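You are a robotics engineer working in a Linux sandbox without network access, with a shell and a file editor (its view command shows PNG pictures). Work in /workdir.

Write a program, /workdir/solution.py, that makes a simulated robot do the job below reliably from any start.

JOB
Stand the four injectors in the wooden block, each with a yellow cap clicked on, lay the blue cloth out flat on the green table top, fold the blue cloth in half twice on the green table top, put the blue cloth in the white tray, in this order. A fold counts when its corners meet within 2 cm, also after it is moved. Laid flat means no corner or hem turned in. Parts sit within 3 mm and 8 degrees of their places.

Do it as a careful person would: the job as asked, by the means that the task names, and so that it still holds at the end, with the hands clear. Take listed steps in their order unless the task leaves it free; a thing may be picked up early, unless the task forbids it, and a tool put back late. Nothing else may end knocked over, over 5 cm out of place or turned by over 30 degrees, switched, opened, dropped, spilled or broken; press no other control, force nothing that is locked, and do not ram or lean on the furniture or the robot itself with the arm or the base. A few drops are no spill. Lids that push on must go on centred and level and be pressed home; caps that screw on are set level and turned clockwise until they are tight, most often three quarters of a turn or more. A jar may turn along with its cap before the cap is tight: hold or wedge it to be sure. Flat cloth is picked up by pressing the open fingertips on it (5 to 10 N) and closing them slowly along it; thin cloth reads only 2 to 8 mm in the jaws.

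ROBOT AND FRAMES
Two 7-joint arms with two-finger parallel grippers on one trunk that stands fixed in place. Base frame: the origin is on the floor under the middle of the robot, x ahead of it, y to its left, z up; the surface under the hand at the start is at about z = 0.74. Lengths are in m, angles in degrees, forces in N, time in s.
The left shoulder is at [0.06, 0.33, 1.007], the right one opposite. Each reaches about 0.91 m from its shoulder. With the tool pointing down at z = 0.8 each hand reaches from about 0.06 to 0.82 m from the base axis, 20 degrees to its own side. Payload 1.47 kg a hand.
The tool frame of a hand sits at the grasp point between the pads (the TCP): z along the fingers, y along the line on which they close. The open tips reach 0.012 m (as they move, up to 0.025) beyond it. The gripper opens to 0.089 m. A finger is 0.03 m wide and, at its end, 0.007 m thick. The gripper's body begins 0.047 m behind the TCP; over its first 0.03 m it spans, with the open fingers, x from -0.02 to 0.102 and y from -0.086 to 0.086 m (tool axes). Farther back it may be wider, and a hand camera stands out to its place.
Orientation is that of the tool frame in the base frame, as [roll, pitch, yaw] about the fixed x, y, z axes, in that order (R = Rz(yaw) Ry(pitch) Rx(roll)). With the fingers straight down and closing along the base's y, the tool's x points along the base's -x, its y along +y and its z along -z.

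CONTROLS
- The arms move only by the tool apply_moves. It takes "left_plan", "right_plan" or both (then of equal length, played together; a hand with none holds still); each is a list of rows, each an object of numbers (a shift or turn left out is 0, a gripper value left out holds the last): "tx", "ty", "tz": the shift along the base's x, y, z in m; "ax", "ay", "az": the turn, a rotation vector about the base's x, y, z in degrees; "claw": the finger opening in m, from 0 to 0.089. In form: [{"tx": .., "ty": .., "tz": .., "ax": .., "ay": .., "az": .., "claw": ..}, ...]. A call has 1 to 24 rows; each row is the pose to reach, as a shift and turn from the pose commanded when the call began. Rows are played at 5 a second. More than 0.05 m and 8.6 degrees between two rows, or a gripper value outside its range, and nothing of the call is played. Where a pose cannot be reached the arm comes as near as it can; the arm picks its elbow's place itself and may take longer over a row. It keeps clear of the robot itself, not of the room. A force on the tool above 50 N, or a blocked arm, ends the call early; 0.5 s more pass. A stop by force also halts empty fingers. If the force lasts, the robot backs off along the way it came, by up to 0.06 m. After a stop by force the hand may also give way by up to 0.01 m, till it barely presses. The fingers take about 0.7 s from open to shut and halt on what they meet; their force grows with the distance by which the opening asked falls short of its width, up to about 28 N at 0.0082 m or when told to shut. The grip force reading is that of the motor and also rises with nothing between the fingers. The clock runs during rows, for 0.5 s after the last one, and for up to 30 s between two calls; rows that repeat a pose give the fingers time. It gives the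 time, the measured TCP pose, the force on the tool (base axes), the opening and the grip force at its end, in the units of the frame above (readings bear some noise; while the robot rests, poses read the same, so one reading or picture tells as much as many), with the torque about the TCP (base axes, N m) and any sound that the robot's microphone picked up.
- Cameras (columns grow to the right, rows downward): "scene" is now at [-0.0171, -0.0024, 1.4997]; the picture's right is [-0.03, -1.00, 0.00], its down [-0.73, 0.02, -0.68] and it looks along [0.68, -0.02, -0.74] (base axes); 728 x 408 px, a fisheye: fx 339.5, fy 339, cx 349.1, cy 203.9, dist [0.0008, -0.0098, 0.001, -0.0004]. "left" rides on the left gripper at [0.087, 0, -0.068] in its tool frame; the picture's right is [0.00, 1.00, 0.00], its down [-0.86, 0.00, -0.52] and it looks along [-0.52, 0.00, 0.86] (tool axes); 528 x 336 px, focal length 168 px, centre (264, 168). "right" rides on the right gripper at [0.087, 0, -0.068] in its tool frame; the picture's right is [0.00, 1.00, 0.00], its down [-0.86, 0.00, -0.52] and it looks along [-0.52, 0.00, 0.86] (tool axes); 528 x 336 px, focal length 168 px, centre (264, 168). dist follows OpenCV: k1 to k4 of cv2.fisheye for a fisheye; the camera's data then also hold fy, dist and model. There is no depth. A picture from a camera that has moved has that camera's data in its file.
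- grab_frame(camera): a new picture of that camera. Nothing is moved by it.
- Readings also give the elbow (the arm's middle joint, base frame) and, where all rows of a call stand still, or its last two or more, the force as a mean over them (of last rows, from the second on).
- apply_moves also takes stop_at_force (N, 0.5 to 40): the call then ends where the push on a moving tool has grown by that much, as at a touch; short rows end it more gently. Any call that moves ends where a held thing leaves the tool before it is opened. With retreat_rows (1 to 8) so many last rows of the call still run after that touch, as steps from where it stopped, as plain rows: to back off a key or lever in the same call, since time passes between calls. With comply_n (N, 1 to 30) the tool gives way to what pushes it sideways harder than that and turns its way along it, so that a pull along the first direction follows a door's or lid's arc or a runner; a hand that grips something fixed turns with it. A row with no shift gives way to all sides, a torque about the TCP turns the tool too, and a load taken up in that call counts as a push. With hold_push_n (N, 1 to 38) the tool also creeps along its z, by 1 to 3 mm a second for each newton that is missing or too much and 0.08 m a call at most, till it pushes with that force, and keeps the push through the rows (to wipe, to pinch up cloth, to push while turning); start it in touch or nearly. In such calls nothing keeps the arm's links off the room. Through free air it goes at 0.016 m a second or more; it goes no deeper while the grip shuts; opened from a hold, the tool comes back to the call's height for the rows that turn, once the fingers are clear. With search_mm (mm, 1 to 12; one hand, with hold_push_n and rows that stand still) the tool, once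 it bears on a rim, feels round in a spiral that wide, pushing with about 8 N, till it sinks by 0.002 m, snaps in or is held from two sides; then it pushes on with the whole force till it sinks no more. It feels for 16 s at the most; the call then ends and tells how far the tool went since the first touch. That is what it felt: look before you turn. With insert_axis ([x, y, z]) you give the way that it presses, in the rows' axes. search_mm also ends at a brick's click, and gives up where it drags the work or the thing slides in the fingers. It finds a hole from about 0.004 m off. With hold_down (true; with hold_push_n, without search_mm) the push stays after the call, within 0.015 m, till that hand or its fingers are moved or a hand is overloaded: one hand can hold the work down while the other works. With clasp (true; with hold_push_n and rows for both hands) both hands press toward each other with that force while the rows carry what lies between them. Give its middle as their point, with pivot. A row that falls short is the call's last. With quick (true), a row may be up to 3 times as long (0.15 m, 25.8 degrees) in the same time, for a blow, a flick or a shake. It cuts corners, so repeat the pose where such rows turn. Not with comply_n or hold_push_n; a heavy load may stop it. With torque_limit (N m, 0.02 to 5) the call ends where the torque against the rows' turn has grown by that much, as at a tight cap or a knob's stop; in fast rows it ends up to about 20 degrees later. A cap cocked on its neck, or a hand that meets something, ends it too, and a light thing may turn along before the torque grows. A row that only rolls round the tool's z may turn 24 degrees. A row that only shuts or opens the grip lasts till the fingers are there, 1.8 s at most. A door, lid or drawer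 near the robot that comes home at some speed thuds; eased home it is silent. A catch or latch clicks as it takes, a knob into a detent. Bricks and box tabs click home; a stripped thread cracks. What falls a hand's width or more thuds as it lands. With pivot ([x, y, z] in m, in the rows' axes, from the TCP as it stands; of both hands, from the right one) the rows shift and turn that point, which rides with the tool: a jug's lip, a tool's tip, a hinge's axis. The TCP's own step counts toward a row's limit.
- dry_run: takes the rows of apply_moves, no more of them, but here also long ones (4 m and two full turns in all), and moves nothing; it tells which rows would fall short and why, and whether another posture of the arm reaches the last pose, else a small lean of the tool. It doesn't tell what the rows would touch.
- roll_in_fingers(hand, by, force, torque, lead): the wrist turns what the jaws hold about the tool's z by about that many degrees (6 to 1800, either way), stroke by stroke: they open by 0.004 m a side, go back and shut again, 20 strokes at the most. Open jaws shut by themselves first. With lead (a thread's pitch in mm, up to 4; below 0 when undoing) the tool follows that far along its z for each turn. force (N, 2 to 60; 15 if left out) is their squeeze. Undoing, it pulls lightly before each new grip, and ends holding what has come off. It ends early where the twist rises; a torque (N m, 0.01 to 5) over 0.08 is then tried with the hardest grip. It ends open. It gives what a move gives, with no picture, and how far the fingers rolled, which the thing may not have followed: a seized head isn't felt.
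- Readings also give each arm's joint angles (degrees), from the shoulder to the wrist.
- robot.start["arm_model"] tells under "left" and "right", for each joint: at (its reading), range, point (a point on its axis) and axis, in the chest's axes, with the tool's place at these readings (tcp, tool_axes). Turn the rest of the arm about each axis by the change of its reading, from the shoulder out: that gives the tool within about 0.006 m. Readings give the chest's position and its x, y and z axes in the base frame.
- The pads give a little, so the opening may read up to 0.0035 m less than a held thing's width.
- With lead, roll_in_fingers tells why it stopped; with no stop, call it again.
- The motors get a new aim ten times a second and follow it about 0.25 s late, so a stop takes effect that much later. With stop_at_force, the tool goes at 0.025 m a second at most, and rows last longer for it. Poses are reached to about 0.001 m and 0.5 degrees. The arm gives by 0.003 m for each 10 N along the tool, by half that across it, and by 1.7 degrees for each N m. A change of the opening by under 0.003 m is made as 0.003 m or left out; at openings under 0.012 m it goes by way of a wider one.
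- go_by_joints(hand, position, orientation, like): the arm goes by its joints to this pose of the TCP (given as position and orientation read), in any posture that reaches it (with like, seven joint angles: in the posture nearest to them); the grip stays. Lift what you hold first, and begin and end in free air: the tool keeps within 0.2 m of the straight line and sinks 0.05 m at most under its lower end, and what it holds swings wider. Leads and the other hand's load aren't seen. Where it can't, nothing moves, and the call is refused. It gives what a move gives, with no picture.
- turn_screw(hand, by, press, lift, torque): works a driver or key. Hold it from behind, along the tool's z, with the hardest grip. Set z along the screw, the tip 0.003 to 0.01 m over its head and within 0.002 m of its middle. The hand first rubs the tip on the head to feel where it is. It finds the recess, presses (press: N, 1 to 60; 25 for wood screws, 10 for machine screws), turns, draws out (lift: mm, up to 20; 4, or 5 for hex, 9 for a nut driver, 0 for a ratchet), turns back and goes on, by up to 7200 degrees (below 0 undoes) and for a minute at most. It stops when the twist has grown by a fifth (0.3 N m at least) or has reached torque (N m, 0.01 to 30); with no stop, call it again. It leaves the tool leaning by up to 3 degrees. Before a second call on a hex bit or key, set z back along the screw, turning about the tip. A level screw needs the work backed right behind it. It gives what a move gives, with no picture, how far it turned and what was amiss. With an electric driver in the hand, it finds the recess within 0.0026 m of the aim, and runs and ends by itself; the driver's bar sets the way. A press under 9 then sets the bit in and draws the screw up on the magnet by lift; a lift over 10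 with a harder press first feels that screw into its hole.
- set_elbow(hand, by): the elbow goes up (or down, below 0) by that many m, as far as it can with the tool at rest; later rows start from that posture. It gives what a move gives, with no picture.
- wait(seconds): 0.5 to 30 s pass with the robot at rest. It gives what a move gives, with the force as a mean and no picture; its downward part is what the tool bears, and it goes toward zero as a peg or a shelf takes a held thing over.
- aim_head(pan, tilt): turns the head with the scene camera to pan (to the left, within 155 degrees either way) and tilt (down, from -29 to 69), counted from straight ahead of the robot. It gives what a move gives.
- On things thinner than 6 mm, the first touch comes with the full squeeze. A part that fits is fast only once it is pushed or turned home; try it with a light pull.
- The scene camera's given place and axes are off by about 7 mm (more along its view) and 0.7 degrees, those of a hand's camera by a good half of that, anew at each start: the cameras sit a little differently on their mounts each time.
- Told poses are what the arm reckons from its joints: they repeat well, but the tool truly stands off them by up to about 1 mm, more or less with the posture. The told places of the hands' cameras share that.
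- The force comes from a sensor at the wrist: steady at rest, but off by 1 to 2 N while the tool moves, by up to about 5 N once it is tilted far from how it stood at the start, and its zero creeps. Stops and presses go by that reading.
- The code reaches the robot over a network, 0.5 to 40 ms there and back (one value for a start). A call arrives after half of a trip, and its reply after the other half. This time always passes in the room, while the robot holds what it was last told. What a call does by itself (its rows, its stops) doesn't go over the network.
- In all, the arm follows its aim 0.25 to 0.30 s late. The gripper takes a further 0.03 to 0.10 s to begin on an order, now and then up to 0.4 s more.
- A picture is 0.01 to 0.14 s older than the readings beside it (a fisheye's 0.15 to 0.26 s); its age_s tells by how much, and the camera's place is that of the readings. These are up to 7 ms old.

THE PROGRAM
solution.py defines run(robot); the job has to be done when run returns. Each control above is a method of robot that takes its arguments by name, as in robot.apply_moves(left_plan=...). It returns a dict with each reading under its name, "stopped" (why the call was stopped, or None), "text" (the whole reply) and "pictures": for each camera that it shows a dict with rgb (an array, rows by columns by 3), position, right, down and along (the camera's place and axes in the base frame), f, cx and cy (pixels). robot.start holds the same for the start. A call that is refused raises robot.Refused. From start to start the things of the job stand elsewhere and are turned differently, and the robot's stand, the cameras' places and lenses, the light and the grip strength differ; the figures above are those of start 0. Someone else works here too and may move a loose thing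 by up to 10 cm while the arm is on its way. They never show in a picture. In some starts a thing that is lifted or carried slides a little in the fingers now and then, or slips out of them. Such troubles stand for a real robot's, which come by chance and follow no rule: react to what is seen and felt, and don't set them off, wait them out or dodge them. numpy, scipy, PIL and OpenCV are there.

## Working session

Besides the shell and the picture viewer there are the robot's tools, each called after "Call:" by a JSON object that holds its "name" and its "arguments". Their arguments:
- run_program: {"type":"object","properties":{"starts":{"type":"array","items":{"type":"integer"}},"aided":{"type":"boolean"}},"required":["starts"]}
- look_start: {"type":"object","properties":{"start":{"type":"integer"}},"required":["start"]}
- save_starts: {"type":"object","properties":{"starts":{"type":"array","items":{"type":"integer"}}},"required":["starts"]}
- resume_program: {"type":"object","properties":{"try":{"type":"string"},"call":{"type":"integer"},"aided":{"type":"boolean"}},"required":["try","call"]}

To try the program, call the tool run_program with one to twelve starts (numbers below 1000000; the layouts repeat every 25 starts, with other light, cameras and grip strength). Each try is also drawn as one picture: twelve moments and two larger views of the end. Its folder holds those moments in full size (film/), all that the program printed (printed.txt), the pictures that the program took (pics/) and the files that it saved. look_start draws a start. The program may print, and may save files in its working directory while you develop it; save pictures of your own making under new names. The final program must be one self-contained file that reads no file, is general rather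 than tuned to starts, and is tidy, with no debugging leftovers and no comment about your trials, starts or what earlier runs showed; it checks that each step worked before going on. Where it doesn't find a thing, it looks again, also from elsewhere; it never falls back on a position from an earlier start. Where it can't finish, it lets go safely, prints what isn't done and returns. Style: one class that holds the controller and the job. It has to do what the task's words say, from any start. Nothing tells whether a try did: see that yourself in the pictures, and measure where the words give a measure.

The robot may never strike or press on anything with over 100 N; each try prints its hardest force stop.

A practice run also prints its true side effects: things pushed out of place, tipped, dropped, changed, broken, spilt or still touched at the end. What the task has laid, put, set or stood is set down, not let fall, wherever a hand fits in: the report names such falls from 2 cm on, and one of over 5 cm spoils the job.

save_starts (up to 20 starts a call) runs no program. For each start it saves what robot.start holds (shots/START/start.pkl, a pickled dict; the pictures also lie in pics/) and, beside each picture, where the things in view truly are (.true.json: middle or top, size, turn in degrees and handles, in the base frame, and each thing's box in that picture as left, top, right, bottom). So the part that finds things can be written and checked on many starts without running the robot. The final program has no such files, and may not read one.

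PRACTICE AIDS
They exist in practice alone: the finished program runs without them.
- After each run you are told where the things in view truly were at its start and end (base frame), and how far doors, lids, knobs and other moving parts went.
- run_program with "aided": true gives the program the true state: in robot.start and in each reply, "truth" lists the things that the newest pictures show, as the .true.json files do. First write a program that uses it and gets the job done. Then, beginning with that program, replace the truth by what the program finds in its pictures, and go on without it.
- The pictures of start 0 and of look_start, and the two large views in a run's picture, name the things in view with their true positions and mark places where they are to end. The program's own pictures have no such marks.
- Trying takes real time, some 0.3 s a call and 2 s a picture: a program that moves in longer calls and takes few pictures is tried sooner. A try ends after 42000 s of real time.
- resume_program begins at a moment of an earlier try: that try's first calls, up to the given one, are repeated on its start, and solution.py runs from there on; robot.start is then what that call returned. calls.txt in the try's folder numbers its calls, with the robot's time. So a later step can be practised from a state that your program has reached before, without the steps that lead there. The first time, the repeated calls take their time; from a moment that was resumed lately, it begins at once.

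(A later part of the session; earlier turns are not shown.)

```bash
cd /workdir && wc -l dev/[01]*.py && cat dev/15_folding.py
```

```text
   103 dev/00_head.py
   119 dev/02_pictures.py
   100 dev/03_shapes.py
   316 dev/04_finding.py
   112 dev/05_planning.py
   100 dev/06_cloth.py
   217 dev/10_motion.py
   167 dev/11_looking.py
   168 dev/12_handling.py
   226 dev/13_injectors.py
   310 dev/14_cloth.py
   176 dev/15_folding.py
  2114 total

    # ------------------------------------------------------------------ folding the cloth

    def first_fold(self, cloth):
        """Lift the cloth by the middles of two sides and draw it down doubled, with the crease ahead."""
        end = self.spot + [0.015, 0, 0]
        left, right = (edge_of(cloth, 1) + edge_of(cloth, -1)) / 2
        along = unit(right - left)
        self.facing, headings = dict.fromkeys(HANDS, 0), dict.fromkeys(HANDS, -90)
        if self.pinch({"left": (left + along * 0.018, bearing(along)), "right": (right - along * 0.018, bearing(along))}):
            half = apart(*map(self.tips, HANDS)) / 2
            self.lift(HANDS, UP * 0.08)
            brink = -inside_by(self.scene.edges, end)
            path = [(brink - 0.03, 0.19), (brink - 0.03, 0.1), (-0.1, 0.065), (-0.04, 0.025), (0, 0.011)]
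            if self.carry({hand: [end + [x, SIDE[hand] * half, z] for x, z in path] for hand in HANDS}, headings, 0.025, -22):
                self.let_go(*HANDS, opening=0.022)
        self.release()

    def measure_strip(self, spot, across):
        """Look at the doubled cloth from close above a spot; give its middle and its length along the line through that spot."""
        view, line = self.view("left"), np.linspace(0.07, 0.19, 240)[:, None] * across
        starts = at(spot, self.scene.table + 0.003) + np.linspace(-0.02, 0.02, 9)[:, None, None] * np.cross(across, UP)
        left, right = (0.07 + 0.12 * (sample(view.maps["cloth"], project(view, starts + line * side)) > 0.5).mean() for side in (1, -1))
        return spot + across * (left - right) / 2, left + right

    def take_middle(self, spot, across):
        """Crease the middle of the doubled cloth, and gather it in steps into a loop taller than the pads, whose neck they grip."""
        def pose(opening, above=0.0):
            place, axes = self.pinch_pose("left", spot + across * 0.0007, bearing(across) - 90, opening, [0])[1]
            return place + UP * above, axes

        if not self.travel("left", pose(OPEN, 0.06), OPEN):
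            return False
        for stage in range(8):
            spot, length = self.measure_strip(spot, across)
            opening, goal = (length - self.REST, 0.0) if stage else (0.04, 0.028)
            if opening > OPEN + 0.007:
                opening, goal = opening - 0.075 + self.GOAL, self.GOAL
            opening = min(opening, OPEN)
            if opening < 0.04 or not self.move("left", *pose(opening), claw=opening, step=0.012):
                break
            self.slide_fingers(["left"], 9, goal)
            if not goal:
                self.shift("left", UP * 0.04, step=0.01)
                middle, rest = self.measure_strip(self.tips("left"), across)
                if DEBUG: print('  #%d loop' % self.n, stage, 'op %.1f w %.1f asym %.1f rest %.0f' % (opening * 1000, self.width("left") * 1000, 2000 * (middle - self.tips("left")) @ across, rest * 1000), np.sort(((np.array(self.true('blue cloth')[0]['own_corners']) - self.tips("left")) @ across * 1000).round()))
                if 0.003 < self.width("left") < 0.0095:
                    return True
                self.shift("left", -UP * 0.035, step=0.01)
                self.slide_fingers(["left"], 9, opening)
            self.move("left", *pose(self.width("left"), 0.006), claw=min(self.width("left") + 0.006, OPEN), step=0.01)
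            self.move("left", *pose(OPEN, 0.06), claw=OPEN, step=0.012)
        return False

    def second_fold(self, cloth):
        """Lift the doubled cloth by its middle and draw it down doubled again, with the crease to the left."""
        corners, ends = edge_of(cloth, -1), edge_of(cloth, 1)
        self.park("right")
        if self.take_middle(0.57 * corners.mean(axis=0) + 0.43 * ends.mean(axis=0), unit(corners[0] - corners[1] + ends[0] - ends[1])):
            ahead = np.clip(0.48 - self.spot[0], -0.06, 0.03)
            shape = (-0.22, 0.12, 0), (-0.22, 0.109, 0), (-0.152, 0.083, 22), (-0.114, 0.058, 36), (-0.076, 0.022, 45), (-0.046, 0.01, 45), (0, 0.009, 45)
            paths = [[self.leaning("left", self.spot + [ahead, end + y, z], trailing(0, -roll), TIP, 40) for y, z, roll in shape]
                     for end in np.arange(0.06, -0.05, -0.02)]
            self.lift(["left"], UP * 0.11)
            if self.has_cloth("left"):
                self.follow({"left": min(paths, key=lambda path: max(self.awkwardness("left", path[-1:], 0.0), 1.5))}, step=0.022)
        self.release()

    def fold_twice(self, cloth):
        """Fold the flat cloth and measure it after each fold; give the cloth as it then lies."""
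        self.first_fold(cloth)
        cloth = self.see_cloth()
        if DEBUG: print('  mis1 %.4f' % misfold(cloth, (CLOTH / 2, CLOTH)))
        if misfold(cloth, (CLOTH / 2, CLOTH)) < 0.012:
            self.second_fold(cloth)
            cloth = self.see_cloth()
        if DEBUG: print('  mis2 %.4f' % misfold(cloth, (CLOTH / 2, CLOTH / 2)))
        return cloth

    # ------------------------------------------------------------------ the tray

    def see_tray(self, cloth):
        """Look at the tray and at the cloth anew with the left hand's camera."""
        tray = self.scene.boxes["tray"]
        targets = tray.top + lattice((-0.14, 0, 0.14), (-0.14, 0, 0.14), [0])
        self.follow_box([self.watch("left", tray.top + [-0.15, side, 0.3], targets, attitude(0, -30)) for side in (0.05, -0.1)], "tray", 0.12)
        return self.scene.boxes["tray"], self.see_cloth("left", cloth.middle, whole=False)

    def way_into_tray(self):
        """The points that lead over the tray's right rim, none farther out than need be, and the pitch that reaches the last."""
        tray = self.scene.boxes["tray"]
        points = [at(tray.top, self.scene.table) + tray.turn @ [-0.021, y, z] for y, z in ((-0.19, 0.04), (-0.13, 0.05), (-0.03, 0.05), (0.02, 0.016))]
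        shoulder = self.chest + self.models["left"].point[0]
        reach = max(apart(points[-1], shoulder), 0.72)
        points = [point - heading(self.azimuth("left", point)) * max(apart(point, shoulder) - reach, 0) for point in points]
        for pitch in range(0, -40, -3):
            axes = attitude(tray.yaw, pitch)
            if within_reach(self.posture("left", points[-1] - TIP * axes[:, 2], axes), 45):
                break
        return points, pitch

    def draw_in(self, crease, outward):
        """Pinch up all layers beside the crease, draw the cloth over the tray's rim and spread it out inside."""
        tray, opening, (points, pitch) = self.scene.boxes["tray"], 0.068, self.way_into_tray()
        spot = crease + outward * (0.004 - opening / 2) + np.cross(UP, outward) * 0.011
        if self.pinch({"left": (spot, bearing(outward) - 90, range(pitch, -45, -6))}, opening, tries=1, widths=(0.0035, 0.02), still=-outward):
            axes = spin(UP * np.radians(tray.yaw + 90 - bearing(outward))) @ self.axes("left")
            ahead = [point for point in points[:-1] if (point - spot) @ tray.turn[:, 1] > 0.03] + points[-1:]
            self.follow({"left": [self.position("left") + outward * 0.025 + UP * 0.005,
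                                  *(self.leaning("left", point, axes, TIP, 30) for point in ahead)]}, step=0.018)
            if self.has_cloth("left") and apart(self.tips("left"), points[-1]) < 0.02:
                self.slide_fingers(["left"], 6, opening + 0.006, -tray.turn[:, 1])
            self.let_go("left", opening=max(self.width("left"), 0.03))

    def put_in_tray(self, cloth):
        """Bring the folded cloth into the tray, taking it anew where it slips; tell whether it lies there folded."""
        self.park("right")
        for _ in range(7):
            tray, cloth = self.see_tray(cloth)
            crease, outward = crease_of(cloth)
            spare = (tray.half - np.abs((cloth.outline - tray.top) @ tray.turn))[:, :2].min(axis=1)
            over = (tray.half - np.abs((crease - tray.top) @ tray.turn))[:2].min()
            if DEBUG: print('  tray spare %.3f %.3f over %.3f mis %.4f' % (spare.min(), spare.max(), over, misfold(cloth, (CLOTH / 2, CLOTH / 2))), tray.top, tray.yaw)
            if spare.min() > 0.003 or not is_folded(cloth, 0.045):
                return is_folded(cloth, 0.028)
            if -0.025 < over < 0.075:
                start, (first, *_, last) = crease - outward * 0.125, self.way_into_tray()[0]
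                self.drag({"left": (start, start + unit(at(first - last, 0)) * (0.05 + over))})
            else:
                self.draw_in(crease, outward)
        return False

    def put_away_cloth(self):
        """Spread, fold and put away the cloth, beginning anew where a fold comes out askew."""
        self.scene.heaps = []
        self.park("left")
        self.choose_spot()
        folded = False
        for _ in range(6):
            self.steps_done = 1
            cloth = self.spread_cloth(folded)
            self.steps_done = 2
            cloth = self.fold_twice(cloth)
            if is_folded(cloth, 0.011):
                self.steps_done = 3
                if self.put_in_tray(cloth):
                    return
                self.park("left")
            folded = cloth.share < 0.7
        raise Trouble("the blue cloth does not stay folded with its corners together")

    # ------------------------------------------------------------------ the job

    def withdraw(self):
        """Set down what a hand still holds, put back what was slid aside, and take both hands clear."""
        for hand in HANDS:
            if 0.0008 < self.width(hand) < 0.027:
                self.move(hand, at(self.position(hand), self.scene.table + 0.03), step=0.005, stop_at_force=4)
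                self.let_go(hand, opening=0.036)
        self.slide_back()
        self.part_arms()

    def do(self):
        try:
            self.set_up()
            self.stand_injectors()
            self.put_away_cloth()
            print("Done: " + "; ".join(STEPS) + ".")
        except Exception as trouble:
            if DEBUG: import traceback; print(traceback.format_exc())
            print(f"Stopped, as {trouble}. Not done: " + "; ".join(STEPS[self.steps_done:]) + ".")
        self.withdraw()


def run(robot):
    Job(robot).do()
```

```bash
cd /workdir && cat dev/e36.py dev/dbg.py dev/build.py b.sh h.sh; cat dev/e43.py
```

```text
def run(robot):
    j=Dbg(robot); j.limit=680; j.REST,j.GOAL=((0.205,0.038),(0.178,0.032))[START in (202,204,207,211,214)]; t0=time.time()
    try:
        j.set_up()
        j.scene.things=[make_thing('injector',h+UP*0.005,UP,(n,i)) for n in ('block','rack') for i,h in enumerate(holes_of(j.scene.boxes[n]))]
        j.put_away_cloth(); t=j.scene.boxes['tray']; K=np.array(j.true('blue cloth')[0]['own_corners']).mean(0)
        for e in ((-0.03,-0.05,0.14),(-0.02,-0.14,0.1)): j.watch('left',K+e,K+lattice((-.03,.06),(-.03,.06),[0]),attitude(0,-30))
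        j.withdraw()
        print('DONE',j.n,j.state['clock'],time.time()-t0)
    except Exception:
        import traceback; print(traceback.format_exc())
import time, pickle, builtins, os
np.set_printoptions(precision=4,suppress=True,linewidth=200,legacy='1.25')
_log=open('log.txt','w')
def print(*a,**k): builtins.print(*a,file=_log,flush=True,**k)
START=int(os.getcwd().split('start')[-1]) if 'start' in os.getcwd() else 0
DEBUG=1
class Dbg(Job):
    truth=None; n=0; limit=900; dumps=0
    def call(s,name,**k):
        s.n+=1
        if s.n>s.limit: raise RuntimeError('call limit')
        o=Job.call(s,name,**k)
        if o.get('truth'):
            s.truth=o['truth']
            for t in s.truth: s.seen[t['name'],tuple(t.get('centre',()))]=t
        if o.get('stopped') and not k.get('stop_at_force'): print('  #%d STOP'%s.n,name,o['stopped'])
        for line in o['text'].split('\n'):
            if line.strip() and line!='taken' and not line.startswith(('stopped in','left_','right_','clock','chest','head pan','left joints','right joints','truth','stops so far','hardest press')): print('  #%d TEXT'%s.n,line[:300])
        return o
    def follow(s,paths,**k):
        ok=Job.follow(s,paths,**k)
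        if not ok and not s.state.get('stopped') and max(np.linalg.norm(s.position(h)-(p[-1][0] if isinstance(p[-1],tuple) else p[-1])) for h,p in paths.items())>0.012:
            for h in paths: print('  #%d SHORT'%s.n,h,paths[h][-1][0],s.position(h),s.joints(h))
        return ok
    def true(s,n): return [t for t in (s.truth or s.robot.start.get('truth') or []) if t['name']==n]
    def survey(s):
        Job.survey(s); sc=s.scene; b=sc.boxes['board'].top
        T=[t for t in s.seen.values()] if s.truth else []
        I=lambda v:'(%s)'%','.join('%d'%round(x) for x in v)
        out=[]
        for t in sc.things:
            if t.seat[0]=='loose':
                e=''
                c=[x for x in T if t.kind in x['name'] and 'board' not in x['name']]
                if c:
                    x=min(c,key=lambda x:np.linalg.norm(t.place-x['centre'])); d=np.linalg.norm(t.place-x['centre'])
                    if 0.03>d>0.0045: e+='!err%d'%(d*1000)
                    if abs(np.degrees(np.arccos(np.clip(t.axis[2],-1,1)))-x['tilt'])>12 and d<0.03: e+='!tilt%d'%x['tilt']
                out.append(t.kind[0]+I((t.place-b)*1000)+('^' if t.axis[2]>.9 else 'v' if t.axis[2]<-.9 else '%d'%bearing(t.axis))+e)
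        print('#%d S%d blk%s%.0f'%(s.n,len(sc.views),I((sc.boxes['block'].top-b)[:2]*1000),sc.boxes['block'].yaw),''.join(t.kind[0]+t.seat[0][0]+str(t.seat[1]) for t in sc.things if t.seat[0]!='loose'),*out)
        if s.dumps<getattr(s,'maxdumps',0) or len(sc.things)!=8 and s.dumps<3:
            s.dumps+=1; pickle.dump(dict(pics=[v.picture for v in sc.views],mount=s.mounts['left'],gain=s.gains['left'],truth=T,boxes=sc.boxes,edges=sc.edges,area=sc.area,heaps=sc.heaps,things=sc.things),open('survey%d.pkl'%s.n,'wb'))
        s.seen={}; s.save()
    def save(s):
        sc=Record(**{k:v for k,v in vars(s.scene).items() if k!='views'})
        pickle.dump(dict({k:v for k,v in vars(s).items() if k not in ('robot','state','scene','seen','truth','n','limit','cloth')},scene=sc),open('st%d.pkl'%s.n,'wb'))
    def load(s,f): vars(s).update(pickle.load(open('/workdir/runs/'+f+'.pkl','rb')))
    def take(s,p):
        A=lambda m:'(%d,%d,%d)'%tuple(Rotation.from_matrix(m@DOWN).as_euler('ZYX',degrees=True).round()); I=lambda v:'(%s)'%','.join('%d'%round(x*1000) for x in v); b=s.scene.boxes['board'].top
        print('  #%d TAKE'%s.n,p.thing.kind[0]+I(p.thing.place-b),'c%.1f'%p.cost,A(p.axes),'->',A(p.axes_there),I(p.goal.place-b),'E'*p.hold.endwise,I([p.hold.along,p.hold.local[0],p.hold.opening]))
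        return Job.take(s,p)
    seen={}
    def pic(s,c): return s.call('grab_frame',camera=c)['pictures'][c]
    def see_cloth(s,*a,**k):
        c=Job.see_cloth(s,*a,**k); t=s.true('blue cloth'); I=lambda v:'(%s)'%','.join('%d'%round(x*1000) for x in v)
        print('#%d %.0fs CLOTH %.3f'%(s.n,s.state['clock'],c.share),*([t[0]['lies_open'],t[0]['top_z'],'S%.0f'%(1000*spread(np.array(t[0]['own_corners'])))]+[I(k-s.spot) for k in t[0]['own_corners']] if t else []))
        g=level_grid(s.spot,(0.25,0.3),0.002); im=from_above(c.views[-1],g)[0].clip(0,255).astype(np.uint8).copy(); P=lambda p:tuple(int(x) for x in ((np.array(p)-g[0,0])[1::-1]/0.002).round())
        for k,a in sharp_tips(c): cv2.circle(im,P(k),2,(255,255,0) if a<120 else (0,0,0),1)
        for k in (t[0]['own_corners'] if t else []): cv2.circle(im,P(k),1,(255,0,0),-1)
        cv2.imwrite('c%04d.png'%s.n,im[::-1,::-1,::-1]); s.outline=c.outline; s.save()
        return c
    def cl(s,tag='',cam='scene'):
        s.pic(cam)
        for c in s.true('blue cloth'):
            print('#%d %.0f %s'%(s.n,s.state['clock'],tag),*['(%s)'%','.join('%d'%round(x*1000) for x in k-s.spot) for k in c['own_corners']],'w',s.width('left'),s.width('right'))
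            return np.array(c['own_corners'])
def spread(k): return max(np.linalg.norm(a-b) for a in k for b in k)
def polar(j,tag,out,hand='right'):
    j.pic(hand); K=np.array(j.true('blue cloth')[0]['own_corners']); R=K-K.mean(0)
    print('#%d %s S%.0f lat'%(j.n,tag,spread(K)*1000),*(R@np.cross(UP,out)*1000).round().astype(int),'rad',*(R@out*1000).round().astype(int),'z',*((K[:,2]-.74)*1000).round().astype(int),'at',*((K.mean(0)-j.spot)[:2]*1000).round().astype(int)); return K
def closeup(j,tip,out,hand='right',name=None):
    v=j.watch(hand,at(tip,tip[2]+0.12),tip+lattice((-.04,.04),(-.04,.04),[0]),attitude(bearing(-out),-15))
    g=tip+(level_grid(np.zeros(3),0.06,0.0005))@spin([0,0,np.radians(bearing(-out))]).T-out*0.02
    im=from_above(v,g)[0]; cv2.imwrite('k%04d.png'%j.n,np.clip(im*(130/np.percentile(im,70)),0,255).astype(np.uint8)[::-1,::-1,::-1])
import sys,glob
parts=sorted(glob.glob('/workdir/dev/[0-9][0-9]_*.py'))
s=''.join(open(p).read() for p in parts)
if len(sys.argv)>1:
    s=s.replace('\ndef run(robot):','\ndef run_final(robot):')
    s+='\n'+open('/workdir/dev/dbg.py').read()+'\n'+open(sys.argv[1]).read()
open('/workdir/solution.py','w').write(s)
open('/workdir/dev/built.py','w').write(s)
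#!/bin/bash
cd /workdir; (cat dev/ecommon.py; echo; cat "$@") > /tmp/x.py; python3 dev/build.py /tmp/x.py; python3 -m py_compile solution.py
#!/bin/bash
python3 - "$@" <<'PY'
import sys,glob,re,numpy as np
for r in sys.argv[1:]:
  for d in sorted(glob.glob('/workdir/runs/%s*'%r)):
    out=[]; last=''
    for l in open(d+'/log.txt'):
        l=l.strip()
        if 'CLOTH' in l:
            K=np.array([eval(x) for x in re.findall(r'\([-\d,]+\)',l)]); last=l.split()[0]
            if len(K)==4:
                K=K[np.argsort(K[:,2],kind='stable')]; last+=' '+re.search(r'S\d+',l)[0]; det=''.join('(%d,%d)'%tuple(k[:2]-K[0,:2]) for k in K[1:])
            else: det=''
        elif l.startswith('mis1'): out.append('\n  %s m1 %.0f'%(last.split()[0],float(l.split()[1])*1e3))
        elif l.startswith('mis2'): out.append('%s%s m2 %.0f'%(last.split()[-1],det,float(l.split()[1])*1e3))
        elif ' loop ' in l: out.append(re.sub(r'\.(?=[ \]])','',re.sub(' +',' ',l.split('loop')[1])))
        elif l.startswith('tray') and float(l.split()[5])>-0.1: out.append('| TRAY sp%.0f %s%s m %.0f'%(float(l.split()[2])*1e3,last.split()[-1],det,float(l.split()[7])*1e3))
        elif ' pinch ' in l and out and ('m2' in out[-1] or 'TRAY' in out[-1]) and "'right'" not in l: out.append('w'+l.split()[-1][:-2])
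        elif re.search('DONE|Error|Trouble|Done|Stopped',l): out.append(l[:40])
    print(d.split('start')[-1],*out)
PY
FROM=eval(open('/workdir/q.txt').read())
def run(robot):
    j=Dbg(robot); j.load('%s_start%d/st%d'%(FROM[START][0],START,FROM[START][1])); j.scene.views=[]
    try:
        j.second_fold(j.see_cloth()); c=j.see_cloth(); print('  mis2 %.4f' % misfold(c, (CLOTH / 2, CLOTH / 2))); print(j.put_in_tray(c)); j.withdraw()
    except Exception:
        import traceback; print('>',traceback.format_exc())
```

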